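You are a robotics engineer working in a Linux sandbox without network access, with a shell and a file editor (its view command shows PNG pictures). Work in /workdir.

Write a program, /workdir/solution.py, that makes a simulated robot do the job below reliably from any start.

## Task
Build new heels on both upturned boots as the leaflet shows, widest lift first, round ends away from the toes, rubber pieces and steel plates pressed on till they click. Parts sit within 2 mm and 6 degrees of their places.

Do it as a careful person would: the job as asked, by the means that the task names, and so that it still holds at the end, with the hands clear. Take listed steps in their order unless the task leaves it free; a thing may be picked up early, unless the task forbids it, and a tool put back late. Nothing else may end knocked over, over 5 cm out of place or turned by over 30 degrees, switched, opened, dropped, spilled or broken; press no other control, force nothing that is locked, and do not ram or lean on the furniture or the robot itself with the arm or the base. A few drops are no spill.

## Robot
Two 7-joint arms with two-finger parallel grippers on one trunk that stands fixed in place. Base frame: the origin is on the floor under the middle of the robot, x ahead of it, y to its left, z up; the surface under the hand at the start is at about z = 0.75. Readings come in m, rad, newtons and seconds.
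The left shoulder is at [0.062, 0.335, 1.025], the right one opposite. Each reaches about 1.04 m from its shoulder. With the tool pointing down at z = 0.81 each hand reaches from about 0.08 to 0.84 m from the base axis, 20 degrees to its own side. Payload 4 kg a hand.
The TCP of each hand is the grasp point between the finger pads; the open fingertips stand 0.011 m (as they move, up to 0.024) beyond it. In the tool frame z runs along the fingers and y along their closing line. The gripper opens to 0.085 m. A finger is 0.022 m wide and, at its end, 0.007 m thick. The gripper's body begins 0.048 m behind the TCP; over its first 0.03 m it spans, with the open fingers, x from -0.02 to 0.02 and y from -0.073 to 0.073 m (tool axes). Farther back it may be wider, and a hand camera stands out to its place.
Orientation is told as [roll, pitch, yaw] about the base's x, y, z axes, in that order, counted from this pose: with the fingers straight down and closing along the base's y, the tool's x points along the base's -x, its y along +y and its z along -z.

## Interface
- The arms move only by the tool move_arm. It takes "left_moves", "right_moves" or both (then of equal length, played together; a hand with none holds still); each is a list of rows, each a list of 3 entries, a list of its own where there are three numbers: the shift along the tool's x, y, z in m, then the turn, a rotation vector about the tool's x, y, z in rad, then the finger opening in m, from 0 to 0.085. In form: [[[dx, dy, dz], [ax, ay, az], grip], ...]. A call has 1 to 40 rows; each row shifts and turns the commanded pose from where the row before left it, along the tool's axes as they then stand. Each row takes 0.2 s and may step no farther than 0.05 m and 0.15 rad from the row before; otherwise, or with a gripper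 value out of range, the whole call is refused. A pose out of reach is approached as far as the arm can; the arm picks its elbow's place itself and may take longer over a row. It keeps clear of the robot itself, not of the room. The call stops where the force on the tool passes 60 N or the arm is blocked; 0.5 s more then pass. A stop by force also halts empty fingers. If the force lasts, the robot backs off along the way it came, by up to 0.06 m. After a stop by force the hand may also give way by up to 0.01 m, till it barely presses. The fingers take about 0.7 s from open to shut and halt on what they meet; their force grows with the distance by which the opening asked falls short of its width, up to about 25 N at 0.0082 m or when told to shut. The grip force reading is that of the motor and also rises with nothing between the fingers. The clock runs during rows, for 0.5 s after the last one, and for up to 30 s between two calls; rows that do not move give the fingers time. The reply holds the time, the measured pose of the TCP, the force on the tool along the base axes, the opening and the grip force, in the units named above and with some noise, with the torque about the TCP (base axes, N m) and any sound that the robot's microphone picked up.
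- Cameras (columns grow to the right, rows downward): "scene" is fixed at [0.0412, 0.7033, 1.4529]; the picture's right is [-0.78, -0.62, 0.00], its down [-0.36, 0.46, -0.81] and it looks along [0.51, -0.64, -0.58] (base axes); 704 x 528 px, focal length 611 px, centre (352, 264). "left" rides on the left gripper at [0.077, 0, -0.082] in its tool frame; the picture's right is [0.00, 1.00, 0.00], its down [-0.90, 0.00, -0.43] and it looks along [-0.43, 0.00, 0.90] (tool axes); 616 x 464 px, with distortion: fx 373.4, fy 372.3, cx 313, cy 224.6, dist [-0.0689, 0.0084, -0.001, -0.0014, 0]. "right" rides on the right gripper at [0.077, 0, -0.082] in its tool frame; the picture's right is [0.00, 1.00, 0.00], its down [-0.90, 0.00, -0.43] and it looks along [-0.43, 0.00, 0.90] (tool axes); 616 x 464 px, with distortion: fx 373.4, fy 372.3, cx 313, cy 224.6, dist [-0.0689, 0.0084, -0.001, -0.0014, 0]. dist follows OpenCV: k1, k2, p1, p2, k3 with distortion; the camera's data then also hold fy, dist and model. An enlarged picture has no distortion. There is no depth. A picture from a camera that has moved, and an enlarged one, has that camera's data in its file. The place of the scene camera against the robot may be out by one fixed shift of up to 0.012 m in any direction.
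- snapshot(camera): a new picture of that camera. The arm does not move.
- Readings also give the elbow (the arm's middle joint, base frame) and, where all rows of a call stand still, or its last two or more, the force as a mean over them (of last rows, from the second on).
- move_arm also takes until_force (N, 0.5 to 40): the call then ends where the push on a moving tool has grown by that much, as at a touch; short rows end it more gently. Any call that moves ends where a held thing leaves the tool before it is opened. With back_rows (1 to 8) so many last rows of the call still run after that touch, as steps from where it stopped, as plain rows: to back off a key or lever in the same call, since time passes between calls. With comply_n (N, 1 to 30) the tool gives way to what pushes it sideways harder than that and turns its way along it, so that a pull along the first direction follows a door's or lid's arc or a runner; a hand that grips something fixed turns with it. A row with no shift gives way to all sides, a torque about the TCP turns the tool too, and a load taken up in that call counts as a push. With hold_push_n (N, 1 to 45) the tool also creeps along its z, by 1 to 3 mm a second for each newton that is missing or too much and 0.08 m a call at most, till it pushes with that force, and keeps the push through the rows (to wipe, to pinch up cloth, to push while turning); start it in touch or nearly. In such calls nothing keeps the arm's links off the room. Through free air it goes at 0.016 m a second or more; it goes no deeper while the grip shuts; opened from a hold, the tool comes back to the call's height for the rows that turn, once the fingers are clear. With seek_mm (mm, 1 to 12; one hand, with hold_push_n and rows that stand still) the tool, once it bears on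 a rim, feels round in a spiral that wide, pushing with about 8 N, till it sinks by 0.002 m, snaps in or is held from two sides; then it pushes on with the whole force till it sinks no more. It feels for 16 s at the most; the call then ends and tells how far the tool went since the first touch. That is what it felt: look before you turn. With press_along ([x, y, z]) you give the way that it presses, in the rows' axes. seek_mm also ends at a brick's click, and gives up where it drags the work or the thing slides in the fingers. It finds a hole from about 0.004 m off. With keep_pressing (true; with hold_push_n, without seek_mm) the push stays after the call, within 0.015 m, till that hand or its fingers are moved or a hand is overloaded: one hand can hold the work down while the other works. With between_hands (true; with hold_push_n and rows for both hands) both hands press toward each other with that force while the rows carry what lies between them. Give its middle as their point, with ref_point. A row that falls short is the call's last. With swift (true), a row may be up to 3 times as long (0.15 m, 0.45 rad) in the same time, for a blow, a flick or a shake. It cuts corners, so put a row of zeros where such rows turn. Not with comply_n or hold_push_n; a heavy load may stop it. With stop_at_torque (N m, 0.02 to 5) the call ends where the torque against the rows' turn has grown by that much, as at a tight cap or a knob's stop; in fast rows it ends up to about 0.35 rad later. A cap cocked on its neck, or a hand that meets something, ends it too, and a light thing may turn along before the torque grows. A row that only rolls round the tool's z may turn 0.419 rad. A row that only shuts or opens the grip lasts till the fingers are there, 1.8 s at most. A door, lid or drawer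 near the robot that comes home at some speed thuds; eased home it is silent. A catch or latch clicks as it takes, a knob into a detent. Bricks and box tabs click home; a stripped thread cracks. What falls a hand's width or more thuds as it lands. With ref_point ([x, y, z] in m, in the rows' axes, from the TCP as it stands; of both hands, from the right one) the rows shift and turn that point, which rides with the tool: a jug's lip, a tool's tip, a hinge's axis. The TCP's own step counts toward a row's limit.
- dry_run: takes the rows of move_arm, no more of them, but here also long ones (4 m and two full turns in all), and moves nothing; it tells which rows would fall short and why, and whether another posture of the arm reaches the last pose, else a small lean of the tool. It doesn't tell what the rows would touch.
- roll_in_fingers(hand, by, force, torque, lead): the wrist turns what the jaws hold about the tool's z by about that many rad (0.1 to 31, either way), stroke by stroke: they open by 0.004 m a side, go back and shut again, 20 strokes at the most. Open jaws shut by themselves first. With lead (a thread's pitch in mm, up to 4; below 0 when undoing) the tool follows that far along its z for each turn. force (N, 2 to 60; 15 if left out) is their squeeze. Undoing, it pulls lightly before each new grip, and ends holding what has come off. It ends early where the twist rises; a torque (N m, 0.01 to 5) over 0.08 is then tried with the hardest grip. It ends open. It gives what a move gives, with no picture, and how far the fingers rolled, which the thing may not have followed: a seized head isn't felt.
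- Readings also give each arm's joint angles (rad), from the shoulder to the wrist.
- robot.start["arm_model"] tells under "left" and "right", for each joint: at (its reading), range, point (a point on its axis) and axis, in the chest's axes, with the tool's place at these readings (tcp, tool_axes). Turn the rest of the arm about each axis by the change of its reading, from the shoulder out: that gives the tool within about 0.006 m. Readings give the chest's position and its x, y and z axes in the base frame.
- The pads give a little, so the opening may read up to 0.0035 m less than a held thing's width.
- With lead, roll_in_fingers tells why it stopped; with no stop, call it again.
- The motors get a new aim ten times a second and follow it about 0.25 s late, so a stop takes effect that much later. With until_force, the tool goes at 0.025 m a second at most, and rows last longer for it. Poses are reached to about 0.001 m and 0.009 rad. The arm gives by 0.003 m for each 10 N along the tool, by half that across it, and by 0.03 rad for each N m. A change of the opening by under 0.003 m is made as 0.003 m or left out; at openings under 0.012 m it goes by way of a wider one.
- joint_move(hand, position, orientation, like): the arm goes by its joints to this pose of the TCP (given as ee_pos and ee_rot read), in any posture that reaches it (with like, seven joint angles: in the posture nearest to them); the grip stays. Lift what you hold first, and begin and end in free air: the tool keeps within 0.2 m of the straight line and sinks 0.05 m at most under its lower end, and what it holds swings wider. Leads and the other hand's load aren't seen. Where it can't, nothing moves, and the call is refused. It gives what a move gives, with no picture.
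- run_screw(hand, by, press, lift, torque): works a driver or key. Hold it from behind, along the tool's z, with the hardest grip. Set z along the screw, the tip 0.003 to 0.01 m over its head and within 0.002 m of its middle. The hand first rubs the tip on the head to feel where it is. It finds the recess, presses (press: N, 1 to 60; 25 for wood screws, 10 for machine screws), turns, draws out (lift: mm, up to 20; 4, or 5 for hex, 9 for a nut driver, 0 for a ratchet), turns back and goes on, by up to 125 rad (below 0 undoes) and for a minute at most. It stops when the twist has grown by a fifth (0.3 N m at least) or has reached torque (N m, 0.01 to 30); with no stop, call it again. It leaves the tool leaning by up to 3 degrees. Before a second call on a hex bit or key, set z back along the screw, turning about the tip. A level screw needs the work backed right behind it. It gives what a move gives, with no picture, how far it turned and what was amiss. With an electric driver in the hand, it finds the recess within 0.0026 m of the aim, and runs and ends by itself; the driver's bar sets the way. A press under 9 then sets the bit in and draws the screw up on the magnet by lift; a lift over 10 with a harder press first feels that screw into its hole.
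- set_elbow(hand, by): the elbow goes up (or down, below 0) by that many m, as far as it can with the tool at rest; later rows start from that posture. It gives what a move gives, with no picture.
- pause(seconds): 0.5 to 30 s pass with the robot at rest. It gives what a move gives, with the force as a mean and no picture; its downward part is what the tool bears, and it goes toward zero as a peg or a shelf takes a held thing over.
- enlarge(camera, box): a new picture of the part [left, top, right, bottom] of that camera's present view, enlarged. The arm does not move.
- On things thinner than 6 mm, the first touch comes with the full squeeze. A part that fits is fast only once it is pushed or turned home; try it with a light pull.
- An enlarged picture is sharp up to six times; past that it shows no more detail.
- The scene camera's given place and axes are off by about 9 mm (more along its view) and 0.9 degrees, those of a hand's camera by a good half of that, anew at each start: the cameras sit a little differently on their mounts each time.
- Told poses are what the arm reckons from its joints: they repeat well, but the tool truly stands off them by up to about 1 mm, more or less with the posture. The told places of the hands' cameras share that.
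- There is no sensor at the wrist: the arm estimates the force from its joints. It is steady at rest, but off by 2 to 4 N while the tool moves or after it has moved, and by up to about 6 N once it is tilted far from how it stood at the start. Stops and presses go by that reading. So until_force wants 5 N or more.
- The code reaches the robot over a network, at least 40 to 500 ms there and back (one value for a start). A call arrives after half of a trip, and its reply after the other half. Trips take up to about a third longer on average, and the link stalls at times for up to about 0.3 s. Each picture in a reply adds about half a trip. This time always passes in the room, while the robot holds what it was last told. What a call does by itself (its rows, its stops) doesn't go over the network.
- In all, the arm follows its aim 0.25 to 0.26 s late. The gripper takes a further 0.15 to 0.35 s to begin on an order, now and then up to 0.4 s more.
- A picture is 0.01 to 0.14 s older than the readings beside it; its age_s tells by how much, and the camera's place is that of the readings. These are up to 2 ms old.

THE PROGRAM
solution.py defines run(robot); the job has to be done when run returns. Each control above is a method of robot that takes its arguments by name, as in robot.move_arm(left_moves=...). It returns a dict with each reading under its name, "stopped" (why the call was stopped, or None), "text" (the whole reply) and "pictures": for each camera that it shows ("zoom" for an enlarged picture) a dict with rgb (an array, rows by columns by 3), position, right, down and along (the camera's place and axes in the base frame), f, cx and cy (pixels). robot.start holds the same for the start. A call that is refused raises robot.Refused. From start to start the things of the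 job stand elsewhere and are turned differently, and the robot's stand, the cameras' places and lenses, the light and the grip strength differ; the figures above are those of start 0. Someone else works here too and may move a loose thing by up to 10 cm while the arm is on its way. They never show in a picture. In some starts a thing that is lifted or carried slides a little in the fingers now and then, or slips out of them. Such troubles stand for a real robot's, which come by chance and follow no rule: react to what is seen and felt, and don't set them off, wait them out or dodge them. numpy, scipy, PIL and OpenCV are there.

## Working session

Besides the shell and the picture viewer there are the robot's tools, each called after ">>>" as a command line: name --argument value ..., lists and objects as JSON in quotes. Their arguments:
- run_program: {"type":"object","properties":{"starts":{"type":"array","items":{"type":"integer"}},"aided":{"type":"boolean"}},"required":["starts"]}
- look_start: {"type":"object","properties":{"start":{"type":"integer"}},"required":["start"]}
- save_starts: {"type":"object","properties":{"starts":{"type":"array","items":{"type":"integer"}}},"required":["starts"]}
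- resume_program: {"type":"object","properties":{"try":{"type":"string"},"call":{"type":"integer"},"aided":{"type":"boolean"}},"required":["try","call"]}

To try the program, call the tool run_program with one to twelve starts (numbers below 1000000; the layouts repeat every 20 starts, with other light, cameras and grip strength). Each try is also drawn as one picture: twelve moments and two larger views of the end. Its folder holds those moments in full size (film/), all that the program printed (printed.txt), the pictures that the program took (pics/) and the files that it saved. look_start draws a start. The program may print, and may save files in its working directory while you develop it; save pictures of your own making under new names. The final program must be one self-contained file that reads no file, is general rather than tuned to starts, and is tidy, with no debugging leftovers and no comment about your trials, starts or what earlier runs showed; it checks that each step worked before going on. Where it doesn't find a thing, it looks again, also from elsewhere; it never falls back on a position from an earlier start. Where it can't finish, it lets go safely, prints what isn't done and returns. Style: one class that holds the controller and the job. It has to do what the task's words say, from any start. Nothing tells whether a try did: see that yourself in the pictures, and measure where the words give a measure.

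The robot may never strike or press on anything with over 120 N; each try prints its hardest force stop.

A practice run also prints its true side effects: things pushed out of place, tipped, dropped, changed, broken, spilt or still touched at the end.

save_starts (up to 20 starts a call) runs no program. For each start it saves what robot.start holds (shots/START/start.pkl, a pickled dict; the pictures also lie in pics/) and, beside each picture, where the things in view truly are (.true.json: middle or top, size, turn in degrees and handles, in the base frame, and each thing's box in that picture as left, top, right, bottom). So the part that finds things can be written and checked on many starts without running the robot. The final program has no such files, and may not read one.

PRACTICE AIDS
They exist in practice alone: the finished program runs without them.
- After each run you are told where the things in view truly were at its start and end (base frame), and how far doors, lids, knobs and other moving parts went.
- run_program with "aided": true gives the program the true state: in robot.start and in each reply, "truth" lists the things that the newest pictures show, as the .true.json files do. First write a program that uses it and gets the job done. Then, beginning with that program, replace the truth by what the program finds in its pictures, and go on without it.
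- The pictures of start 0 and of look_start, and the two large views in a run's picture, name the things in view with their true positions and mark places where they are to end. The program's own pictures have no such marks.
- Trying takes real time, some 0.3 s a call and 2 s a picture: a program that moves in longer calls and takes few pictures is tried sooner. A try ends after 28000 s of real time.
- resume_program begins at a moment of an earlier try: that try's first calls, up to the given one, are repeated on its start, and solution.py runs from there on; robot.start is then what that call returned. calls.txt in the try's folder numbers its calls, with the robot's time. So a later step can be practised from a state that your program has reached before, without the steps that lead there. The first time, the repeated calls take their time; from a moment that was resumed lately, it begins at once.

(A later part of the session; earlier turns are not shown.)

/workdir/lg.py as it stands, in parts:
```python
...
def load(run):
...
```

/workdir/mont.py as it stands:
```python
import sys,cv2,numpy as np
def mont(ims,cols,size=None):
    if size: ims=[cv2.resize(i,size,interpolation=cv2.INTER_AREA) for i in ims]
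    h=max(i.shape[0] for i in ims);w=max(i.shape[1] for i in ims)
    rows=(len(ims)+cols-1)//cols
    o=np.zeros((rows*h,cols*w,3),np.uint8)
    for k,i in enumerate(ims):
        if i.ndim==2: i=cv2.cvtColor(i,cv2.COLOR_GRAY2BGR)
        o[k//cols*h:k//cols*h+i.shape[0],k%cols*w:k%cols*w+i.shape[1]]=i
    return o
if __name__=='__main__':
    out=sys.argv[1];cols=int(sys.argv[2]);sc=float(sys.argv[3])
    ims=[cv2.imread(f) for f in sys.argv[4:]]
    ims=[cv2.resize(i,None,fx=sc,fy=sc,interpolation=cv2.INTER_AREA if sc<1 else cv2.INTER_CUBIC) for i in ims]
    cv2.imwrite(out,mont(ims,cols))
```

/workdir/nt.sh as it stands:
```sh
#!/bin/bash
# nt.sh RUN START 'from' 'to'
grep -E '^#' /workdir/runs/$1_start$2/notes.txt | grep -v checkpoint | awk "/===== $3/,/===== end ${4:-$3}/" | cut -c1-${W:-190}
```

>>> run_program --starts '[5001,5002,5109,5110,5211,5214,5215,5216,5217,5218,5219,5220]' --aided true

```text
start 5001: the program ran to its end; ended at 1103 s after 806 calls; force stops 0; side effects: none; picture: runs/020_start5001/film.png
truly, at the start (base frame, m): wide heel lift middle [0.448, 0.2, 0.772], turned -84.0 degrees; medium heel lift middle [0.449, 0.295, 0.772], turned -90.0 degrees; narrow heel lift middle [0.55, 0.2, 0.772], turned -96.0 degrees; wide heel lift middle [0.448, -0.17, 0.772], turned -96.0 degrees; medium heel lift middle [0.449, -0.265, 0.772], turned -90.0 degrees; narrow heel lift middle [0.549, -0.17, 0.772], turned -84.0 degrees; rubber top piece middle [0.55, 0.295, 0.773], turned -90.0 degrees; steel heel plate middle [0.646, 0.247, 0.768], turned -90.0 degrees; rubber top piece middle [0.55, -0.265, 0.773], turned -90.0 degrees; steel heel plate middle [0.646, -0.217, 0.768], turned -90.0 degrees; boot last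 stand middle [0.662, 0.015, 0.853], turned -90.0 degrees; heeling board middle [0.595, 0.015, 0.759], turned -90.0 degrees
truly, at the end (base frame, m): wide heel lift middle [0.569, 0.077, 0.926], turned -90.0 degrees; medium heel lift middle [0.569, 0.077, 0.932], turned -90.0 degrees; narrow heel lift middle [0.57, 0.077, 0.938], turned -90.0 degrees; wide heel lift middle [0.569, -0.047, 0.926], turned 90.0 degrees; medium heel lift middle [0.57, -0.047, 0.932], turned -90.0 degrees; narrow heel lift middle [0.57, -0.047, 0.938], turned -90.0 degrees; rubber top piece middle [0.57, 0.077, 0.945], turned -91.0 degrees; steel heel plate middle [0.551, 0.077, 0.949], turned -91.0 degrees; rubber top piece middle [0.57, -0.047, 0.945], turned -90.0 degrees; steel heel plate middle [0.551, -0.047, 0.949], turned -91.0 degrees; yellow duster middle [0.499, 0.479, 0.767], its own corners [[0.406, 0.513, 0.751], [0.409, 0.43, 0.759], [0.59, 0.477, 0.751], [0.509, 0.584, 0.751]], 28% lying open; beige rag middle [0.542, -0.469, 0.767], its own corners [[0.553, -0.475, 0.753], [0.625, -0.516, 0.753], [0.474, -0.572, 0.757], [0.47, -0.429, 0.753]], 38% lying open; black polish lid middle [0.71, 0.41, 0.764], turned -80.0 degrees; black-bristled shoe brush middle [0.681, -0.431, 0.768], turned -108.0 degrees; black polish tin middle [0.71, 0.41, 0.758], turned -80.0 degrees; boot last stand middle [0.662, 0.015, 0.853], turned -90.0 degrees
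Trying again: dropped.
Trying again: the left wide lift lies badly in the fingers.
Trying again: dropped.
Trying again: dropped.
Trying again: dropped.
Trying again: dropped.
Trying again: a piece slipped out of the fingers.
Trying again: dropped.
Trying again: a piece slipped out of the fingers.
Trying again: a piece slipped out of the fingers.
Both heels are built.

start 5002: the program ran to its end; ended at 1990 s after 1109 calls; force stops 0; side effects: none; picture: runs/020_start5002/film.png
truly, at the start (base frame, m): wide heel lift middle [0.348, 0.3, 0.772], turned -84.0 degrees; medium heel lift middle [0.349, 0.395, 0.772], turned -90.0 degrees; narrow heel lift middle [0.45, 0.3, 0.772], turned -96.0 degrees; wide heel lift middle [0.348, -0.07, 0.772], turned -96.0 degrees; medium heel lift middle [0.349, -0.165, 0.772], turned -90.0 degrees; narrow heel lift middle [0.449, -0.07, 0.772], turned -84.0 degrees; rubber top piece middle [0.45, 0.395, 0.773], turned -90.0 degrees; steel heel plate middle [0.546, 0.347, 0.768], turned -90.0 degrees; rubber top piece middle [0.45, -0.165, 0.773], turned -90.0 degrees; steel heel plate middle [0.546, -0.117, 0.768], turned -90.0 degrees; boot last stand middle [0.562, 0.115, 0.853], turned -90.0 degrees; yellow duster middle [0.399, 0.579, 0.767], its own corners [[0.306, 0.613, 0.751], [0.309, 0.53, 0.759], [0.49, 0.577, 0.751], [0.409, 0.684, 0.751]], 28% lying open; black polish lid middle [0.61, 0.51, 0.764], turned -80.0 degrees; heeling board middle [0.495, 0.115, 0.759], turned -90.0 degrees; black polish tin middle [0.61, 0.51, 0.758], turned -80.0 degrees; canvas white lid middle [0.6, 0.61, 0.764], turned -105.0 degrees
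truly, at the end (base frame, m): wide heel lift middle [0.469, 0.177, 0.926], turned -90.0 degrees; wide heel lift middle [0.469, 0.053, 0.926], turned -90.0 degrees; medium heel lift middle [0.469, 0.053, 0.932], turned -90.0 degrees; narrow heel lift middle [0.47, 0.053, 0.938], turned -89.0 degrees; rubber top piece middle [0.47, 0.177, 0.945], turned -90.0 degrees; steel heel plate middle [0.451, 0.177, 0.949], turned -90.0 degrees; rubber top piece middle [0.47, 0.053, 0.945], turned -90.0 degrees; steel heel plate middle [0.451, 0.053, 0.949], turned -91.0 degrees; yellow duster middle [0.399, 0.579, 0.766], its own corners [[0.305, 0.613, 0.751], [0.308, 0.53, 0.759], [0.49, 0.576, 0.751], [0.409, 0.684, 0.751]], 29% lying open; beige rag middle [0.442, -0.369, 0.767], its own corners [[0.453, -0.375, 0.753], [0.525, -0.416, 0.753], [0.374, -0.472, 0.757], [0.37, -0.328, 0.754]], 38% lying open; black-bristled shoe brush middle [0.581, -0.331, 0.768], turned -108.0 degrees; black polish lid middle [0.61, 0.51, 0.764], turned -80.0 degrees; boot last stand middle [0.562, 0.115, 0.853], turned -90.0 degrees; canvas white lid middle [0.6, 0.61, 0.764], turned -105.0 degrees; heeling board middle [0.495, 0.115, 0.759], turned -90.0 degrees; brown polish lid middle [0.7, 0.57, 0.764], turned -60.0 degrees
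Trying again: dropped.
Trying again: the left medium lift lies badly in the fingers.
Trying again: dropped.
Trying again: the right medium lift lies badly in the fingers.
Trying again: dropped.
Trying again: the left narrow lift lies badly in the fingers.
Trying again: dropped.
Trying again: the right narrow lift lies badly in the fingers.
Trying again: dropped.
Trying again: dropped.
Searching on: the right hand did not reach its aim: the arm fell short.
Searching on: the right hand did not reach its aim: the arm fell short.
Searching on: the right hand did not reach its aim: the arm fell short.
Searching on: the right hand did not reach its aim: the arm fell short.
Trying again: dropped.
Trying again: dropped.
Trying again: the right steel plate is no longer between the fingers.
Searching on: the right hand did not reach its aim: the arm fell short.
Searching on: the right hand did not reach its aim: the arm fell short.
Searching on: the right hand did not reach its aim: the arm fell short.
Both heels are built.

start 5109: the program ran to its end; ended at 947 s after 614 calls; force stops 0; side effects: none; picture: runs/020_start5109/film.png
truly, at the start (base frame, m): wide heel lift middle [0.398, 0.3, 0.772], turned -84.0 degrees; medium heel lift middle [0.399, 0.395, 0.772], turned -90.0 degrees; narrow heel lift middle [0.5, 0.3, 0.772], turned -96.0 degrees; wide heel lift middle [0.398, -0.07, 0.772], turned -96.0 degrees; medium heel lift middle [0.399, -0.165, 0.772], turned -90.0 degrees; narrow heel lift middle [0.499, -0.07, 0.772], turned -84.0 degrees; rubber top piece middle [0.5, 0.395, 0.773], turned -90.0 degrees; steel heel plate middle [0.596, 0.347, 0.768], turned -90.0 degrees; rubber top piece middle [0.5, -0.165, 0.773], turned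 -90.0 degrees; steel heel plate middle [0.596, -0.117, 0.768], turned -90.0 degrees; boot last stand middle [0.612, 0.115, 0.853], turned -90.0 degrees; yellow duster middle [0.449, 0.579, 0.767], its own corners [[0.356, 0.613, 0.751], [0.359, 0.53, 0.759], [0.54, 0.577, 0.751], [0.459, 0.684, 0.751]], 28% lying open
truly, at the end (base frame, m): wide heel lift middle [0.519, 0.177, 0.926], turned -90.0 degrees; narrow heel lift middle [0.52, 0.177, 0.938], turned 90.0 degrees; wide heel lift middle [0.473, 0.035, 0.786], turned -50.0 degrees; medium heel lift middle [0.399, -0.165, 0.772], turned -90.0 degrees; narrow heel lift middle [0.5, -0.07, 0.772], turned -84.0 degrees; rubber top piece middle [0.52, 0.177, 0.945], turned -90.0 degrees; steel heel plate middle [0.501, 0.177, 0.949], turned -90.0 degrees; rubber top piece middle [0.5, -0.165, 0.773], turned -90.0 degrees; steel heel plate middle [0.596, -0.117, 0.768], turned -90.0 degrees; yellow duster middle [0.449, 0.579, 0.767], its own corners [[0.356, 0.613, 0.751], [0.358, 0.53, 0.759], [0.54, 0.576, 0.751], [0.459, 0.684, 0.751]], 29% lying open; beige rag middle [0.492, -0.369, 0.767], its own corners [[0.503, -0.375, 0.753], [0.575, -0.416, 0.753], [0.424, -0.472, 0.757], [0.42, -0.329, 0.753]], 38% lying open; black-bristled shoe brush middle [0.631, -0.331, 0.768], turned -108.0 degrees; black polish lid middle [0.66, 0.51, 0.764], turned -80.0 degrees; black polish tin middle [0.66, 0.51, 0.758], turned -80.0 degrees; boot last stand middle [0.612, 0.115, 0.853], turned -90.0 degrees; canvas white lid middle [0.65, 0.61, 0.764], turned -105.0 degrees
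Trying again: dropped.
Trying again: the left wide lift lies badly in the fingers.
Trying again: dropped.
Searching on: the right hand did not reach its aim: the arm fell short.
Searching on: the right hand did not reach its aim: the arm fell short.
Searching on: the right hand did not reach its aim: the arm fell short.
The right wide lift is nowhere to be seen.
Trying again: dropped.
Trying again: the left narrow lift is not seen in the fingers.
Trying again: dropped.
Trying again: dropped.
Trying again: the left steel plate had to be pushed into the open.
Stopped: a piece could not be fitted.
Not done on the right boot: wide lift, medium lift, narrow lift, rubber piece, steel plate

start 5110: the program ran to its end; ended at 1427 s after 817 calls; force stops 0; side effects: none; picture: runs/020_start5110/film.png
truly, at the start (base frame, m): wide heel lift middle [0.348, 0.3, 0.772], turned -84.0 degrees; medium heel lift middle [0.349, 0.395, 0.772], turned -90.0 degrees; narrow heel lift middle [0.45, 0.3, 0.772], turned -96.0 degrees; wide heel lift middle [0.348, -0.07, 0.772], turned -96.0 degrees; medium heel lift middle [0.349, -0.165, 0.772], turned -90.0 degrees; narrow heel lift middle [0.449, -0.07, 0.772], turned -84.0 degrees; rubber top piece middle [0.45, 0.395, 0.773], turned -90.0 degrees; steel heel plate middle [0.546, 0.347, 0.768], turned -90.0 degrees; rubber top piece middle [0.45, -0.165, 0.773], turned -90.0 degrees; steel heel plate middle [0.546, -0.117, 0.768], turned -90.0 degrees; boot last stand middle [0.562, 0.115, 0.853], turned -90.0 degrees; heeling board middle [0.495, 0.115, 0.759], turned -90.0 degrees; yellow duster middle [0.399, 0.579, 0.767], its own corners [[0.306, 0.613, 0.751], [0.309, 0.53, 0.759], [0.49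, 0.577, 0.751], [0.409, 0.684, 0.751]], 28% lying open; black polish lid middle [0.61, 0.51, 0.764], turned -80.0 degrees; canvas white lid middle [0.6, 0.61, 0.764], turned -105.0 degrees; canvas white tin middle [0.6, 0.61, 0.758], turned -105.0 degrees
truly, at the end (base frame, m): wide heel lift middle [0.469, 0.177, 0.926], turned -90.0 degrees; narrow heel lift middle [0.47, 0.177, 0.938], turned -90.0 degrees; wide heel lift middle [0.469, 0.054, 0.926], turned -90.0 degrees; medium heel lift middle [0.469, 0.054, 0.932], turned -90.0 degrees; narrow heel lift middle [0.47, 0.054, 0.938], turned 90.0 degrees; rubber top piece middle [0.47, 0.177, 0.945], turned -90.0 degrees; steel heel plate middle [0.451, 0.177, 0.949], turned -90.0 degrees; rubber top piece middle [0.47, 0.053, 0.945], turned -90.0 degrees; yellow duster middle [0.399, 0.579, 0.767], its own corners [[0.306, 0.613, 0.751], [0.309, 0.53, 0.759], [0.49, 0.577, 0.751], [0.409, 0.684, 0.751]], 28% lying open; beige rag middle [0.442, -0.369, 0.767], its own corners [[0.453, -0.375, 0.753], [0.525, -0.416, 0.753], [0.374, -0.472, 0.757], [0.37, -0.329, 0.753]], 38% lying open; black-bristled shoe brush middle [0.581, -0.331, 0.768], turned -108.0 degrees; black polish lid middle [0.61, 0.51, 0.764], turned -80.0 degrees; boot last stand middle [0.562, 0.115, 0.853], turned -90.0 degrees; canvas white lid middle [0.6, 0.61, 0.764], turned -105.0 degrees; heeling board middle [0.495, 0.115, 0.759], turned -90.0 degrees; brown polish lid middle [0.7, 0.57, 0.764], turned -60.0 degrees
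Trying again: dropped.
Trying again: the right medium lift lies badly in the fingers.
Trying again: dropped.
Trying again: the right narrow lift lies badly in the fingers.
Trying again: a piece slipped out of the fingers.
Trying again: dropped.
Trying again: dropped.
Trying again: dropped.
Trying again: dropped.
Trying again: something is in the way of the fingers at the right steel plate.
Trying again: a piece slipped out of the fingers.
Both heels are built.

start 5211: the program ran to its end; ended at 1647 s after 662 calls; force stops 0; side effects: none; picture: runs/020_start5211/film.png
truly, at the start (base frame, m): wide heel lift middle [0.348, 0.2, 0.772], turned -84.0 degrees; medium heel lift middle [0.349, 0.295, 0.772], turned -90.0 degrees; narrow heel lift middle [0.45, 0.2, 0.772], turned -96.0 degrees; wide heel lift middle [0.348, -0.17, 0.772], turned -96.0 degrees; medium heel lift middle [0.349, -0.265, 0.772], turned -90.0 degrees; narrow heel lift middle [0.45, -0.17, 0.772], turned -84.0 degrees; rubber top piece middle [0.45, 0.295, 0.773], turned -90.0 degrees; steel heel plate middle [0.546, 0.247, 0.768], turned -90.0 degrees; rubber top piece middle [0.45, -0.265, 0.773], turned -90.0 degrees; steel heel plate middle [0.546, -0.217, 0.768], turned -90.0 degrees; boot last stand middle [0.562, 0.015, 0.853], turned -90.0 degrees; heeling board middle [0.495, 0.015, 0.759], turned -90.0 degrees; yellow duster middle [0.398, 0.479, 0.767], its own corners [[0.306, 0.513, 0.751], [0.308, 0.43, 0.759], [0.49, 0.477, 0.751], [0.409, 0.585, 0.751]], 28% lying open; black polish lid middle [0.61, 0.41, 0.764], turned -80.0 degrees; black polish tin middle [0.61, 0.41, 0.758], turned -80.0 degrees
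truly, at the end (base frame, m): wide heel lift middle [0.469, 0.077, 0.926], turned -90.0 degrees; medium heel lift middle [0.469, 0.077, 0.932], turned -90.0 degrees; narrow heel lift middle [0.429, 0.114, 0.77], turned 166.0 degrees; wide heel lift middle [0.468, -0.047, 0.926], turned -90.0 degrees; medium heel lift middle [0.469, -0.047, 0.932], turned -90.0 degrees; narrow heel lift middle [0.431, -0.095, 0.769], turned 16.0 degrees; rubber top piece middle [0.45, 0.295, 0.773], turned -90.0 degrees; steel heel plate middle [0.546, 0.247, 0.768], turned -90.0 degrees; rubber top piece middle [0.45, -0.265, 0.773], turned -90.0 degrees; steel heel plate middle [0.546, -0.217, 0.768], turned -90.0 degrees; yellow duster middle [0.398, 0.479, 0.767], its own corners [[0.306, 0.513, 0.751], [0.308, 0.43, 0.759], [0.49, 0.477, 0.751], [0.409, 0.585, 0.751]], 28% lying open; beige rag middle [0.442, -0.469, 0.767], its own corners [[0.453, -0.475, 0.753], [0.525, -0.516, 0.753], [0.375, -0.571, 0.757], [0.37, -0.429, 0.753]], 38% lying open; black-bristled shoe brush middle [0.581, -0.43, 0.768], turned -108.0 degrees; black polish lid middle [0.61, 0.41, 0.764], turned -80.0 degrees; boot last stand middle [0.562, 0.015, 0.853], turned -90.0 degrees; canvas white lid middle [0.6, 0.51, 0.764], turned -105.0 degrees
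Trying again: dropped.
Searching on: the left hand did not reach its aim: the arm fell short.
The left narrow lift is nowhere to be seen.
Trying again: dropped.
Trying again: the right narrow lift had to be pushed into the open.
Trying again: the right narrow lift had to be pushed into the open.
Trying again: the right narrow lift had to be pushed into the open.
Trying again: the right narrow lift had to be pushed into the open.
Trying again: the right narrow lift had to be pushed into the open.
Searching on: the right hand did not reach its aim: the arm fell short.
Searching on: the right hand did not reach its aim: the arm fell short.
Searching on: the right hand did not reach its aim: the arm fell short.
The right narrow lift is nowhere to be seen.
Stopped: a piece could not be fitted.
Not done on the left boot: narrow lift, rubber piece, steel plate
Not done on the right boot: narrow lift, rubber piece, steel plate

start 5214: the program ran to its end; ended at 1333 s after 845 calls; force stops 0; side effects: none; picture: runs/020_start5214/film.png
truly, at the start (base frame, m): wide heel lift middle [0.398, 0.3, 0.772], turned -84.0 degrees; medium heel lift middle [0.399, 0.395, 0.772], turned -90.0 degrees; narrow heel lift middle [0.5, 0.3, 0.772], turned -96.0 degrees; wide heel lift middle [0.398, -0.07, 0.772], turned -96.0 degrees; medium heel lift middle [0.399, -0.165, 0.772], turned -90.0 degrees; narrow heel lift middle [0.499, -0.07, 0.772], turned -84.0 degrees; rubber top piece middle [0.5, 0.395, 0.773], turned -90.0 degrees; steel heel plate middle [0.596, 0.347, 0.768], turned -90.0 degrees; rubber top piece middle [0.5, -0.165, 0.773], turned -90.0 degrees; steel heel plate middle [0.596, -0.117, 0.768], turned -90.0 degrees; boot last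 stand middle [0.612, 0.115, 0.853], turned -90.0 degrees; yellow duster middle [0.449, 0.579, 0.767], its own corners [[0.356, 0.613, 0.751], [0.359, 0.53, 0.759], [0.54, 0.577, 0.751], [0.459, 0.684, 0.751]], 28% lying open; black polish lid middle [0.66, 0.51, 0.764], turned -80.0 degrees; black polish tin middle [0.66, 0.51, 0.758], turned -80.0 degrees; heeling board middle [0.545, 0.115, 0.759], turned -90.0 degrees; canvas white lid middle [0.65, 0.61, 0.764], turned -105.0 degrees
truly, at the end (base frame, m): wide heel lift middle [0.519, 0.177, 0.926], turned -90.0 degrees; medium heel lift middle [0.52, 0.177, 0.932], turned -90.0 degrees; narrow heel lift middle [0.52, 0.177, 0.938], turned -90.0 degrees; wide heel lift middle [0.519, 0.053, 0.926], turned -90.0 degrees; medium heel lift middle [0.52, 0.053, 0.932], turned -90.0 degrees; narrow heel lift middle [0.52, 0.053, 0.938], turned -90.0 degrees; rubber top piece middle [0.52, 0.177, 0.945], turned -90.0 degrees; steel heel plate middle [0.501, 0.177, 0.949], turned -90.0 degrees; rubber top piece middle [0.52, 0.053, 0.945], turned -90.0 degrees; steel heel plate middle [0.501, 0.053, 0.949], turned -90.0 degrees; yellow duster middle [0.449, 0.579, 0.767], its own corners [[0.356, 0.613, 0.751], [0.359, 0.53, 0.759], [0.54, 0.577, 0.751], [0.459, 0.684, 0.751]], 28% lying open; beige rag middle [0.492, -0.369, 0.767], its own corners [[0.503, -0.375, 0.753], [0.575, -0.416, 0.753], [0.424, -0.472, 0.757], [0.42, -0.329, 0.753]], 38% lying open; black-bristled shoe brush middle [0.631, -0.331, 0.768], turned -108.0 degrees; black polish lid middle [0.66, 0.51, 0.764], turned -80.0 degrees; boot last stand middle [0.612, 0.115, 0.853], turned -90.0 degrees; canvas white lid middle [0.65, 0.61, 0.764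], turned -105.0 degrees
Trying again: dropped.
Trying again: the left wide lift lies badly in the fingers.
Trying again: dropped.
Trying again: the left medium lift lies badly in the fingers.
Trying again: dropped.
Trying again: dropped.
Trying again: a piece slipped out of the fingers.
Trying again: dropped.
Trying again: a piece slipped out of the fingers.
Trying again: dropped.
Searching on: the right hand did not reach its aim: the arm fell short.
Searching on: the right hand did not reach its aim: the arm fell short.
Searching on: the right hand did not reach its aim: the arm fell short.
Searching on: the right hand did not reach its aim: the arm fell short.
Searching on: the right hand did not reach its aim: the arm fell short.
Searching on: the right hand did not reach its aim: the arm fell short.
Searching on: the right hand did not reach its aim: the arm fell short.
Searching on: the right hand did not reach its aim: the arm fell short.
Searching on: the right hand did not reach its aim: the arm fell short.
Searching on: the right hand did not reach its aim: the arm fell short.
Both heels are built.

start 5215: the program ran to its end; ended at 1097 s after 676 calls; force stops 0; side effects: none; picture: runs/020_start5215/film.png
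truly, at the start (base frame, m): wide heel lift middle [0.448, 0.2, 0.772], turned -84.0 degrees; medium heel lift middle [0.449, 0.295, 0.772], turned -90.0 degrees; narrow heel lift middle [0.55, 0.2, 0.772], turned -96.0 degrees; wide heel lift middle [0.448, -0.17, 0.772], turned -96.0 degrees; medium heel lift middle [0.449, -0.265, 0.772], turned -90.0 degrees; narrow heel lift middle [0.549, -0.17, 0.772], turned -84.0 degrees; rubber top piece middle [0.55, 0.295, 0.773], turned -90.0 degrees; steel heel plate middle [0.646, 0.247, 0.768], turned -90.0 degrees; rubber top piece middle [0.55, -0.265, 0.773], turned -90.0 degrees; steel heel plate middle [0.646, -0.217, 0.768], turned -90.0 degrees; boot last stand middle [0.662, 0.015, 0.853], turned -90.0 degrees
truly, at the end (base frame, m): wide heel lift middle [0.569, 0.077, 0.926], turned -90.0 degrees; narrow heel lift middle [0.535, 0.083, 0.77], turned 171.0 degrees; wide heel lift middle [0.568, -0.047, 0.926], turned -90.0 degrees; medium heel lift middle [0.569, -0.047, 0.932], turned -90.0 degrees; narrow heel lift middle [0.57, -0.047, 0.938], turned -90.0 degrees; rubber top piece middle [0.55, 0.295, 0.773], turned -90.0 degrees; steel heel plate middle [0.647, 0.247, 0.768], turned -90.0 degrees; rubber top piece middle [0.57, -0.047, 0.945], turned -91.0 degrees; steel heel plate middle [0.551, -0.047, 0.949], turned -91.0 degrees; yellow duster middle [0.499, 0.479, 0.767], its own corners [[0.406, 0.513, 0.751], [0.409, 0.43, 0.759], [0.59, 0.477, 0.751], [0.509, 0.584, 0.751]], 28% lying open; beige rag middle [0.542, -0.469, 0.767], its own corners [[0.553, -0.475, 0.753], [0.625, -0.516, 0.753], [0.474, -0.572, 0.757], [0.47, -0.429, 0.753]], 38% lying open; black-bristled shoe brush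 middle [0.681, -0.431, 0.768], turned -108.0 degrees; black polish lid middle [0.71, 0.41, 0.764], turned -80.0 degrees; boot last stand middle [0.662, 0.015, 0.853], turned -90.0 degrees; canvas white lid middle [0.7, 0.51, 0.764], turned -105.0 degrees; canvas white tin middle [0.7, 0.51, 0.758], turned -105.0 degrees
Trying again: dropped.
Trying again: the left wide lift lies badly in the fingers.
Trying again: dropped.
Trying again: the right wide lift lies badly in the fingers.
Trying again: dropped.
Searching on: the left hand did not reach its aim: the arm fell short.
Searching on: the left hand did not reach its aim: the arm fell short.
The left narrow lift is nowhere to be seen.
Trying again: dropped.
Trying again: dropped.
Trying again: a piece slipped out of the fingers.
Trying again: the right steel plate had to be pushed into the open.
Trying again: the right steel plate had to be pushed into the open.
Stopped: a piece could not be fitted.
Not done on the left boot: narrow lift, rubber piece, steel plate

start 5216: the program ran to its end; ended at 731 s after 503 calls; force stops 1, the hardest at 60 N; side effects: none; picture: runs/020_start5216/film.png
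truly, at the start (base frame, m): wide heel lift middle [0.348, 0.15, 0.772], turned -84.0 degrees; medium heel lift middle [0.349, 0.245, 0.772], turned -90.0 degrees; narrow heel lift middle [0.45, 0.15, 0.772], turned -96.0 degrees; wide heel lift middle [0.348, -0.22, 0.772], turned -96.0 degrees; medium heel lift middle [0.349, -0.315, 0.772], turned -90.0 degrees; narrow heel lift middle [0.449, -0.22, 0.772], turned -84.0 degrees; rubber top piece middle [0.45, 0.245, 0.773], turned -90.0 degrees; steel heel plate middle [0.546, 0.197, 0.768], turned -90.0 degrees; rubber top piece middle [0.45, -0.315, 0.773], turned -90.0 degrees; steel heel plate middle [0.546, -0.267, 0.768], turned -90.0 degrees; boot last stand middle [0.562, -0.035, 0.853], turned -90.0 degrees; heeling board middle [0.495, -0.035, 0.759], turned -90.0 degrees; yellow duster middle [0.398, 0.429, 0.767], its own corners [[0.306, 0.463, 0.751], [0.309, 0.38, 0.759], [0.49, 0.427, 0.751], [0.409, 0.534, 0.751]], 28% lying open; black polish lid middle [0.61, 0.36, 0.764], turned -80.0 degrees; black polish tin middle [0.61, 0.36, 0.758], turned -80.0 degrees; beige rag middle [0.442, -0.519, 0.767], its own corners [[0.453, -0.525, 0.753], [0.525, -0.566, 0.753], [0.374, -0.622, 0.757], [0.37, -0.479, 0.753]], 38% lying open
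truly, at the end (base frame, m): medium heel lift middle [0.349, 0.245, 0.772], turned -90.0 degrees; narrow heel lift middle [0.45, 0.15, 0.772], turned -96.0 degrees; wide heel lift middle [0.468, -0.096, 0.926], turned -92.0 degrees; medium heel lift middle [0.469, -0.097, 0.932], turned 90.0 degrees; narrow heel lift middle [0.47, -0.097, 0.938], turned -90.0 degrees; rubber top piece middle [0.45, 0.245, 0.773], turned -90.0 degrees; steel heel plate middle [0.546, 0.197, 0.768], turned -90.0 degrees; rubber top piece middle [0.47, -0.097, 0.945], turned -90.0 degrees; steel heel plate middle [0.451, -0.097, 0.949], turned -90.0 degrees; yellow duster middle [0.398, 0.429, 0.767], its own corners [[0.306, 0.463, 0.751], [0.309, 0.38, 0.759], [0.49, 0.427, 0.751], [0.409, 0.534, 0.751]], 28% lying open; beige rag middle [0.442, -0.519, 0.767], its own corners [[0.453, -0.525, 0.753], [0.525, -0.566, 0.753], [0.374, -0.622, 0.757], [0.37, -0.479, 0.753]], 38% lying open; black-bristled shoe brush middle [0.581, -0.481, 0.768], turned -108.0 degrees; black polish lid middle [0.61, 0.36, 0.764], turned -80.0 degrees; boot last stand middle [0.562, -0.035, 0.853], turned -90.0 degrees; canvas white lid middle [0.6, 0.46, 0.764], turned -105.0 degrees; canvas white tin middle [0.6, 0.46, 0.758], turned -105.0 degrees
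Trying again: dropped.
Searching on: the left hand did not reach its aim: the arm fell short.
The left wide lift is nowhere to be seen.
Trying again: dropped.
Trying again: the right hand did not reach its aim: the arm fell short.
Trying again: the right hand did not reach its aim: the arm fell short.
Trying again: the right hand did not reach its aim: the arm fell short.
Trying again: the right medium lift had to be pushed into the open.
Trying again: dropped.
Trying again: dropped.
Stopped: a piece could not be fitted.
Not done on the left boot: wide lift, medium lift, narrow lift, rubber piece, steel plate

start 5217: the program ran to its end; ended at 1497 s after 894 calls; force stops 1, the hardest at 60 N; side effects: none; picture: runs/020_start5217/film.png
truly, at the start (base frame, m): wide heel lift middle [0.298, 0.2, 0.772], turned -84.0 degrees; medium heel lift middle [0.299, 0.295, 0.772], turned -90.0 degrees; narrow heel lift middle [0.4, 0.2, 0.772], turned -96.0 degrees; wide heel lift middle [0.298, -0.17, 0.772], turned -96.0 degrees; medium heel lift middle [0.299, -0.265, 0.772], turned -90.0 degrees; narrow heel lift middle [0.399, -0.17, 0.772], turned -84.0 degrees; rubber top piece middle [0.4, 0.295, 0.773], turned -90.0 degrees; steel heel plate middle [0.496, 0.247, 0.768], turned -90.0 degrees; rubber top piece middle [0.4, -0.265, 0.773], turned -90.0 degrees; steel heel plate middle [0.496, -0.217, 0.768], turned -90.0 degrees; boot last stand middle [0.512, 0.015, 0.853], turned -90.0 degrees; heeling board middle [0.445, 0.015, 0.759], turned -90.0 degrees; black polish lid middle [0.56, 0.41, 0.764], turned -80.0 degrees; black polish tin middle [0.56, 0.41, 0.758], turned -80.0 degrees; yellow duster middle [0.349, 0.479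, 0.767], its own corners [[0.256, 0.513, 0.751], [0.259, 0.43, 0.759], [0.44, 0.477, 0.751], [0.359, 0.584, 0.751]], 28% lying open; black-bristled shoe brush middle [0.531, -0.431, 0.768], turned -108.0 degrees
truly, at the end (base frame, m): wide heel lift middle [0.419, 0.076, 0.926], turned -90.0 degrees; medium heel lift middle [0.419, 0.076, 0.932], turned -90.0 degrees; narrow heel lift middle [0.42, 0.077, 0.938], turned -90.0 degrees; wide heel lift middle [0.419, -0.047, 0.926], turned -91.0 degrees; medium heel lift middle [0.419, -0.047, 0.932], turned -90.0 degrees; narrow heel lift middle [0.42, -0.047, 0.938], turned -89.0 degrees; rubber top piece middle [0.42, 0.077, 0.945], turned -91.0 degrees; steel heel plate middle [0.401, 0.077, 0.949], turned -91.0 degrees; rubber top piece middle [0.42, -0.047, 0.945], turned -90.0 degrees; steel heel plate middle [0.401, -0.047, 0.949], turned -90.0 degrees; yellow duster middle [0.349, 0.479, 0.767], its own corners [[0.256, 0.513, 0.751], [0.259, 0.43, 0.759], [0.44, 0.477, 0.751], [0.359, 0.584, 0.751]], 28% lying open; beige rag middle [0.392, -0.469, 0.767], its own corners [[0.403, -0.475, 0.753], [0.475, -0.516, 0.753], [0.324, -0.572, 0.757], [0.32, -0.429, 0.753]], 38% lying open; black-bristled shoe brush middle [0.531, -0.431, 0.768], turned -108.0 degrees; boot last stand middle [0.512, 0.015, 0.853], turned -90.0 degrees; heeling board middle [0.445, 0.015, 0.759], turned -90.0 degrees; brown polish lid middle [0.65, 0.47, 0.764], turned -60.0 degrees
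Trying again: dropped.
Trying again: a piece slipped out of the fingers.
Trying again: dropped.
Trying again: dropped.
Trying again: a piece slipped out of the fingers.
Trying again: dropped.
Searching on: the right hand did not reach its aim: stopped in row 11 (right hand): the force on the tool passed its limit at 60 N (the readings are from after the stop); the commanded pose is now the measured one.
Both heels are built.

start 5218: the program ran to its end; ended at 839 s after 549 calls; force stops 0; side effects: none; picture: runs/020_start5218/film.png
truly, at the start (base frame, m): wide heel lift middle [0.348, 0.2, 0.772], turned -84.0 degrees; medium heel lift middle [0.349, 0.295, 0.772], turned -90.0 degrees; narrow heel lift middle [0.45, 0.2, 0.772], turned -96.0 degrees; wide heel lift middle [0.348, -0.17, 0.772], turned -96.0 degrees; medium heel lift middle [0.349, -0.265, 0.772], turned -90.0 degrees; narrow heel lift middle [0.449, -0.17, 0.772], turned -84.0 degrees; rubber top piece middle [0.45, 0.295, 0.773], turned -90.0 degrees; steel heel plate middle [0.546, 0.247, 0.768], turned -90.0 degrees; rubber top piece middle [0.45, -0.265, 0.773], turned -90.0 degrees; steel heel plate middle [0.546, -0.217, 0.768], turned -90.0 degrees; boot last stand middle [0.562, 0.015, 0.853], turned -90.0 degrees; heeling board middle [0.495, 0.015, 0.759], turned -90.0 degrees; black polish lid middle [0.61, 0.41, 0.764], turned -80.0 degrees
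truly, at the end (base frame, m): narrow heel lift middle [0.429, 0.059, 0.786], turned 106.0 degrees; wide heel lift middle [0.468, -0.047, 0.926], turned -90.0 degrees; medium heel lift middle [0.469, -0.047, 0.932], turned -90.0 degrees; narrow heel lift middle [0.47, -0.047, 0.938], turned -89.0 degrees; rubber top piece middle [0.45, 0.295, 0.773], turned -90.0 degrees; steel heel plate middle [0.546, 0.247, 0.768], turned -90.0 degrees; rubber top piece middle [0.47, -0.047, 0.945], turned -90.0 degrees; steel heel plate middle [0.451, -0.047, 0.949], turned -91.0 degrees; yellow duster middle [0.399, 0.479, 0.767], its own corners [[0.306, 0.513, 0.751], [0.309, 0.43, 0.759], [0.49, 0.477, 0.751], [0.409, 0.584, 0.751]], 28% lying open; beige rag middle [0.442, -0.469, 0.767], its own corners [[0.453, -0.475, 0.753], [0.525, -0.516, 0.753], [0.374, -0.572, 0.757], [0.37, -0.429, 0.753]], 38% lying open; black-bristled shoe brush middle [0.581, -0.431, 0.768], turned -108.0 degrees; black polish lid middle [0.61, 0.41, 0.764], turned -80.0 degrees; boot last stand middle [0.562, 0.015, 0.853], turned -90.0 degrees; canvas white lid middle [0.6, 0.51, 0.764], turned -105.0 degrees; canvas white tin middle [0.6, 0.51, 0.758], turned -105.0 degrees; heeling board middle [0.495, 0.015, 0.759], turned -90.0 degrees
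Trying again: dropped.
Trying again: the right wide lift lies badly in the fingers.
Trying again: dropped.
Searching on: the left hand did not reach its aim: the arm fell short.
The left narrow lift is nowhere to be seen.
Trying again: dropped.
Trying again: dropped.
Stopped: a piece could not be fitted.
Not done on the left boot: narrow lift, rubber piece, steel plate

start 5219: the program ran to its end; ended at 1064 s after 732 calls; force stops 0; side effects: none; picture: runs/020_start5219/film.png
truly, at the start (base frame, m): wide heel lift middle [0.348, 0.2, 0.772], turned -84.0 degrees; medium heel lift middle [0.349, 0.295, 0.772], turned -90.0 degrees; narrow heel lift middle [0.45, 0.2, 0.772], turned -96.0 degrees; wide heel lift middle [0.348, -0.17, 0.772], turned -96.0 degrees; medium heel lift middle [0.349, -0.265, 0.772], turned -90.0 degrees; narrow heel lift middle [0.449, -0.17, 0.772], turned -84.0 degrees; rubber top piece middle [0.45, 0.295, 0.773], turned -90.0 degrees; steel heel plate middle [0.546, 0.247, 0.768], turned -90.0 degrees; rubber top piece middle [0.45, -0.265, 0.773], turned -90.0 degrees; steel heel plate middle [0.546, -0.217, 0.768], turned -90.0 degrees; boot last stand middle [0.562, 0.015, 0.853], turned -90.0 degrees; heeling board middle [0.495, 0.015, 0.759], turned -90.0 degrees
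truly, at the end (base frame, m): wide heel lift middle [0.468, 0.077, 0.926], turned -90.0 degrees; wide heel lift middle [0.469, -0.047, 0.926], turned -90.0 degrees; medium heel lift middle [0.469, -0.047, 0.932], turned -90.0 degrees; narrow heel lift middle [0.47, -0.047, 0.938], turned -90.0 degrees; rubber top piece middle [0.47, 0.077, 0.945], turned -90.0 degrees; steel heel plate middle [0.451, 0.077, 0.949], turned -91.0 degrees; rubber top piece middle [0.47, -0.047, 0.945], turned -90.0 degrees; yellow duster middle [0.399, 0.479, 0.767], its own corners [[0.306, 0.513, 0.751], [0.309, 0.43, 0.759], [0.49, 0.477, 0.751], [0.409, 0.584, 0.751]], 28% lying open; beige rag middle [0.442, -0.469, 0.767], its own corners [[0.453, -0.475, 0.753], [0.525, -0.516, 0.753], [0.374, -0.572, 0.757], [0.37, -0.429, 0.753]], 38% lying open; black-bristled shoe brush middle [0.581, -0.431, 0.768], turned -108.0 degrees; black polish lid middle [0.61, 0.41, 0.764], turned -80.0 degrees; black polish tin middle [0.61, 0.41, 0.758], turned -80.0 degrees; boot last stand middle [0.562, 0.015, 0.853], turned -90.0 degrees; canvas white lid middle [0.6, 0.51, 0.764], turned -105.0 degrees; heeling board middle [0.495, 0.015, 0.759], turned -90.0 degrees; brown polish lid middle [0.7, 0.47, 0.764], turned -60.0 degrees
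Trying again: dropped.
Trying again: dropped.
Trying again: dropped.
Trying again: dropped.
Trying again: dropped.
Trying again: dropped.
Both heels are built.

start 5220: the program ran to its end; ended at 1279 s after 842 calls; force stops 0; side effects: none; picture: runs/020_start5220/film.png
truly, at the start (base frame, m): wide heel lift middle [0.348, 0.2, 0.772], turned -84.0 degrees; medium heel lift middle [0.349, 0.295, 0.772], turned -90.0 degrees; narrow heel lift middle [0.45, 0.2, 0.772], turned -96.0 degrees; wide heel lift middle [0.348, -0.17, 0.772], turned -96.0 degrees; medium heel lift middle [0.349, -0.265, 0.772], turned -90.0 degrees; narrow heel lift middle [0.449, -0.17, 0.772], turned -84.0 degrees; rubber top piece middle [0.45, 0.295, 0.773], turned -90.0 degrees; steel heel plate middle [0.546, 0.247, 0.768], turned -90.0 degrees; rubber top piece middle [0.45, -0.265, 0.773], turned -90.0 degrees; steel heel plate middle [0.546, -0.217, 0.768], turned -90.0 degrees; boot last stand middle [0.562, 0.015, 0.853], turned -90.0 degrees; heeling board middle [0.495, 0.015, 0.759], turned -90.0 degrees
truly, at the end (base frame, m): wide heel lift middle [0.469, 0.077, 0.926], turned -90.0 degrees; medium heel lift middle [0.469, 0.077, 0.932], turned -90.0 degrees; narrow heel lift middle [0.47, 0.077, 0.938], turned -90.0 degrees; wide heel lift middle [0.469, -0.047, 0.926], turned -90.0 degrees; medium heel lift middle [0.47, -0.047, 0.932], turned 90.0 degrees; narrow heel lift middle [0.47, -0.047, 0.938], turned -90.0 degrees; rubber top piece middle [0.47, 0.077, 0.945], turned -90.0 degrees; steel heel plate middle [0.451, 0.077, 0.949], turned -90.0 degrees; rubber top piece middle [0.47, -0.047, 0.945], turned -90.0 degrees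; yellow duster middle [0.399, 0.479, 0.767], its own corners [[0.306, 0.513, 0.751], [0.309, 0.43, 0.759], [0.49, 0.477, 0.751], [0.409, 0.584, 0.751]], 28% lying open; beige rag middle [0.442, -0.469, 0.767], its own corners [[0.453, -0.475, 0.753], [0.525, -0.516, 0.753], [0.374, -0.572, 0.757], [0.37, -0.429, 0.753]], 38% lying open; black-bristled shoe brush middle [0.581, -0.431, 0.768], turned -108.0 degrees; black polish lid middle [0.61, 0.41, 0.764], turned -80.0 degrees; black polish tin middle [0.61, 0.41, 0.758], turned -80.0 degrees; boot last stand middle [0.562, 0.015, 0.853], turned -90.0 degrees; heeling board middle [0.495, 0.015, 0.759], turned -90.0 degrees
Trying again: dropped.
Trying again: the right medium lift is not seen in the fingers.
Trying again: the right medium lift lies badly in the fingers.
Trying again: the right medium lift is no longer between the fingers.
Trying again: the right medium lift lies badly in the fingers.
Trying again: dropped.
Trying again: dropped.
Trying again: dropped.
Trying again: dropped.
Both heels are built.
```

```bash
cd /workdir; for a in "5109 right wide" "5211 left narrow" "5215 left narrow" "5216 left wide" "5218 left narrow"; do set -- $a; echo "---- $a"; W=140 ./nt.sh 020 $1 "$2 $3" | sed -n '/DROPPED/,$p' | grep -v "^#[0-9]* search [a-z]*$" | head -16; done
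```

```text
---- 5109 right wide
#139 DROPPED at row 6 9 <-37.6 -0.6 69.3 | 178.1 -0.8 -1.1>
#140 TROUBLE dropped
#146    TRUTH right wide lift ([-41.0, 18.0, 27.0], -50, 128)
#146 search right [464.37 37.46 765.00]
#149 search right [466.47 36.54 765.00] wide lift q0.64 s1.00 c0.50 <513.0 49.4 948.1 | 6.0 18.0 4.5>
#149 grasp -0.0020 <521.7 50.6 955.8 | 0.0 0.0 -177.4>
#152 measured right
#155 joint right
#155 leaning right
#158 search right wide lift q0.84 s1.00 c0.38 <515.3 53.5 931.7 | -1.3 -7.1 0.4>
#161 search right wide lift q0.94 s0.89 c0.98 <515.8 176.8 931.9 | -2.9 -1.1 0.5> wide lift q0.83 s0.93 c0.42 <516.5 55.5 930.1 | -1.8 -0.5 
#164 search right [465.52 30.48 765.00] wide lift q0.60 s1.00 c0.57 <539.3 140.1 769.7 | 0.5 3.4 90.7> wide lift q0.63 s0.88 c0.41 <514.0 46
#164 no grasp 0
#167 search right wide lift q0.74 s0.88 c0.98 <516.3 176.5 932.9 | -3.8 -2.1 -0.1>
#170 search right [468.69 32.73 765.00]
#173 search right [468.44 38.01 765.00] wide lift q0.80 s1.00 c0.99 <474.1 37.5 782.4 | -0.7 50.7 -139.4>
---- 5211 left narrow
#197 DROPPED at row 6 9 <-38.5 -0.5 74.9 | 178.5 -1.0 -1.1>
#198 TROUBLE dropped
#204    TRUTH left narrow lift ([-38.0, 36.0, 11.0], 166, 163)
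#204 search left [425.18 120.95 765.00] narrow lift q0.87 s1.00 c0.98 <426.6 110.7 772.0 | -21.0 -1.8 76.6> narrow lift q0.84 s1.00 c0.98 <4
#204 no grasp 0
#207 search left [428.68 119.92 765.00] narrow lift q0.92 s1.00 c0.98 <426.9 110.5 773.5 | -21.6 -0.1 76.8> narrow lift q0.90 s1.00 c0.98 <4
#207 no grasp 0
#208 push [428.68 119.92 765.00] [-38.89 -38.89 0.00] <462.4 155.8 815.0 | -0.0 -17.2 -45.0>
#210 down <0.0 0.2 0.3 | 0.3 0.3 -0.1> None
#211 pushed <-0.5 -54.0 0.3 | 0.2 0.2 -0.1> None
#213 unwinding left [-0.69 0.55 -1.71 1.75 0.64 1.21 2.81] [0.52 0.30 0.00 1.60 0.00 1.20 -2.68]
#214 unwound left [0.49 0.05 0.07 1.78 -0.13 1.03 -2.73] None
#217 search left [428.59 120.11 765.00] narrow lift q0.90 s1.00 c0.99 <426.8 110.7 772.9 | -20.7 -0.0 76.6> narrow lift q0.89 s1.00 c0.99 <4
#217 no grasp 0
#220 search left narrow lift q0.70 s1.00 c0.91 <447.4 -172.3 774.8 | 0.4 0.1 6.4>
#223 search left [428.52 118.64 765.00] narrow lift q0.90 s0.83 c0.99 <426.3 109.4 770.8 | -19.8 -0.1 77.3> narrow lift q0.90 s0.83 c0.99 <4
---- 5215 left narrow
#301 DROPPED at row 7 10 <-37.6 0.7 68.7 | 178.7 -0.2 -0.2>
#302 TROUBLE dropped
#308    TRUTH left narrow lift ([-41.0, 21.0, 31.0], -161, 134)
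#308 search left [518.98 100.64 765.00] narrow lift q0.95 s1.00 c0.95 <523.1 96.3 788.1 | -36.2 28.4 90.1>
#308 no grasp 0
#311 search left [522.15 101.34 765.00] narrow lift q0.99 s1.00 c0.98 <523.6 95.5 789.1 | -35.8 28.6 89.8>
#311 no grasp 0
#314 search left narrow lift q0.71 s1.00 c0.97 <545.8 -172.0 774.7 | 0.6 -0.2 6.4>
#317 search left [519.10 103.14 765.00] narrow lift q0.93 s0.92 c0.98 <522.3 94.6 789.1 | -35.7 29.2 89.9>
#317 no grasp 0
#320 search left [525.69 109.79 765.00] narrow lift q0.93 s1.00 c0.95 <525.5 99.0 782.4 | -35.3 27.6 91.5> narrow lift q0.84 s1.00 c0.98 <54
#320 no grasp 0
#323 search left [521.97 101.58 765.00] narrow lift q1.00 s1.00 c0.98 <523.0 95.3 787.3 | -35.9 28.4 89.8>
#323 no grasp 0
#326 search left [524.90 101.37 765.00] narrow lift q0.86 s1.00 c0.96 <525.0 94.7 787.3 | -35.5 26.5 91.7>
#326 no grasp 0
---- 5216 left wide
#53 DROPPED at row 5 8 <-39.0 2.9 75.3 | -177.4 -1.8 2.0>
#54 TROUBLE dropped
#60    TRUTH left wide lift ([-332.0, 122.0, -710.0], -137, 0)
#60 search left wide lift q0.99 s0.82 c0.89 <341.6 -220.7 769.8 | 1.0 -0.2 -6.1> wide lift q0.61 s1.00 c0.38 <521.1 52.0 775.2 | -0.8 -1.7 -
#63 search left wide lift q0.67 s1.00 c0.43 <493.0 99.3 770.8 | 1.8 -2.3 89.5> wide lift q0.64 s1.00 c0.32 <492.7 57.5 766.7 | 1.3 -3.4 -91.
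#69 search left wide lift q0.80 s1.00 c0.97 <343.1 -223.2 769.5 | 5.6 -0.5 -6.1>
#90 search left wide lift q0.61 s1.00 c0.33 <533.9 37.9 766.2 | 5.4 0.4 89.7>
#93 search left wide lift q0.65 s1.00 c0.44 <495.6 88.6 768.0 | 0.2 4.3 88.7> wide lift q0.62 s1.00 c0.38 <495.1 43.8 768.3 | -2.1 3.4 -90.8
#96 search left wide lift q0.64 s1.00 c0.33 <490.6 -68.1 768.8 | -0.7 0.3 -90.8> wide lift q0.62 s0.95 c0.38 <491.5 -24.7 765.8 | -4.4 -10.1
#99 search left wide lift q0.78 s1.00 c0.96 <341.8 -225.5 770.7 | 4.1 0.2 -6.0>
#103 SEARCH TROUBLE the left hand did not reach its aim: the arm fell short
#117 ===== end left wide lift 0
---- 5218 left narrow
#249 DROPPED at row 6 9 <-38.4 -0.1 75.7 | 177.7 -0.4 -0.6>
#250 TROUBLE dropped
#256    TRUTH left narrow lift ([-38.0, -19.0, 27.0], 106, 122)
#256 search left [422.45 60.56 765.00]
#259 search left [423.74 59.99 765.00]
#262 search left [430.68 44.76 765.00] narrow lift q0.73 s1.00 c0.98 <447.2 -172.9 773.7 | 0.6 0.6 6.0>
#265 search left [427.63 53.26 765.00]
#268 search left [426.13 56.32 765.00]
#274 search left [428.15 57.33 765.00] narrow lift q0.85 s1.00 c0.96 <448.9 -175.1 772.0 | 5.0 -2.2 7.6>
#277 search left [427.79 52.14 765.00]
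#280 search left narrow lift q0.79 s0.75 c0.96 <444.2 -175.0 771.9 | 0.0 1.3 5.3>
#289 search left [425.71 51.40 765.00]
#295 search left [424.13 58.74 765.00]
#296 unwinding left [1.39 0.81 1.31 1.08 -0.38 1.85 -1.83] [0.69 0.30 0.00 1.60 0.00 1.20 -1.72]
#297 unwound left [1.12 0.61 0.54 1.07 0.04 1.79 -2.20] None
#300 search left [425.73 57.99 765.00]
```

```bash
cd /workdir && python3 - <<'E'
import cv2,numpy as np
from lg import load
from mont import mont
ims=[]
for run,ids in [('20.5109',(149,173)),('20.5211',(207,217)),('20.5215',(311,323)),('20.5218',(259,274))]:
    L=load(run)
    for i in ids:
        p=list(L[i][2]['pictures'].values())[0]['rgb']
        im=cv2.cvtColor(p,cv2.COLOR_RGB2BGR)[100:380,150:480]
        im=cv2.resize(im,None,fx=1.4,fy=1.4,interpolation=cv2.INTER_CUBIC); cv2.putText(im,run+' '+str(i),(5,20),0,.6,(0,255,255),2); ims.append(im)
cv2.imwrite('v/a.jpg',mont(ims,4))
E
```

```text
(no output)
```

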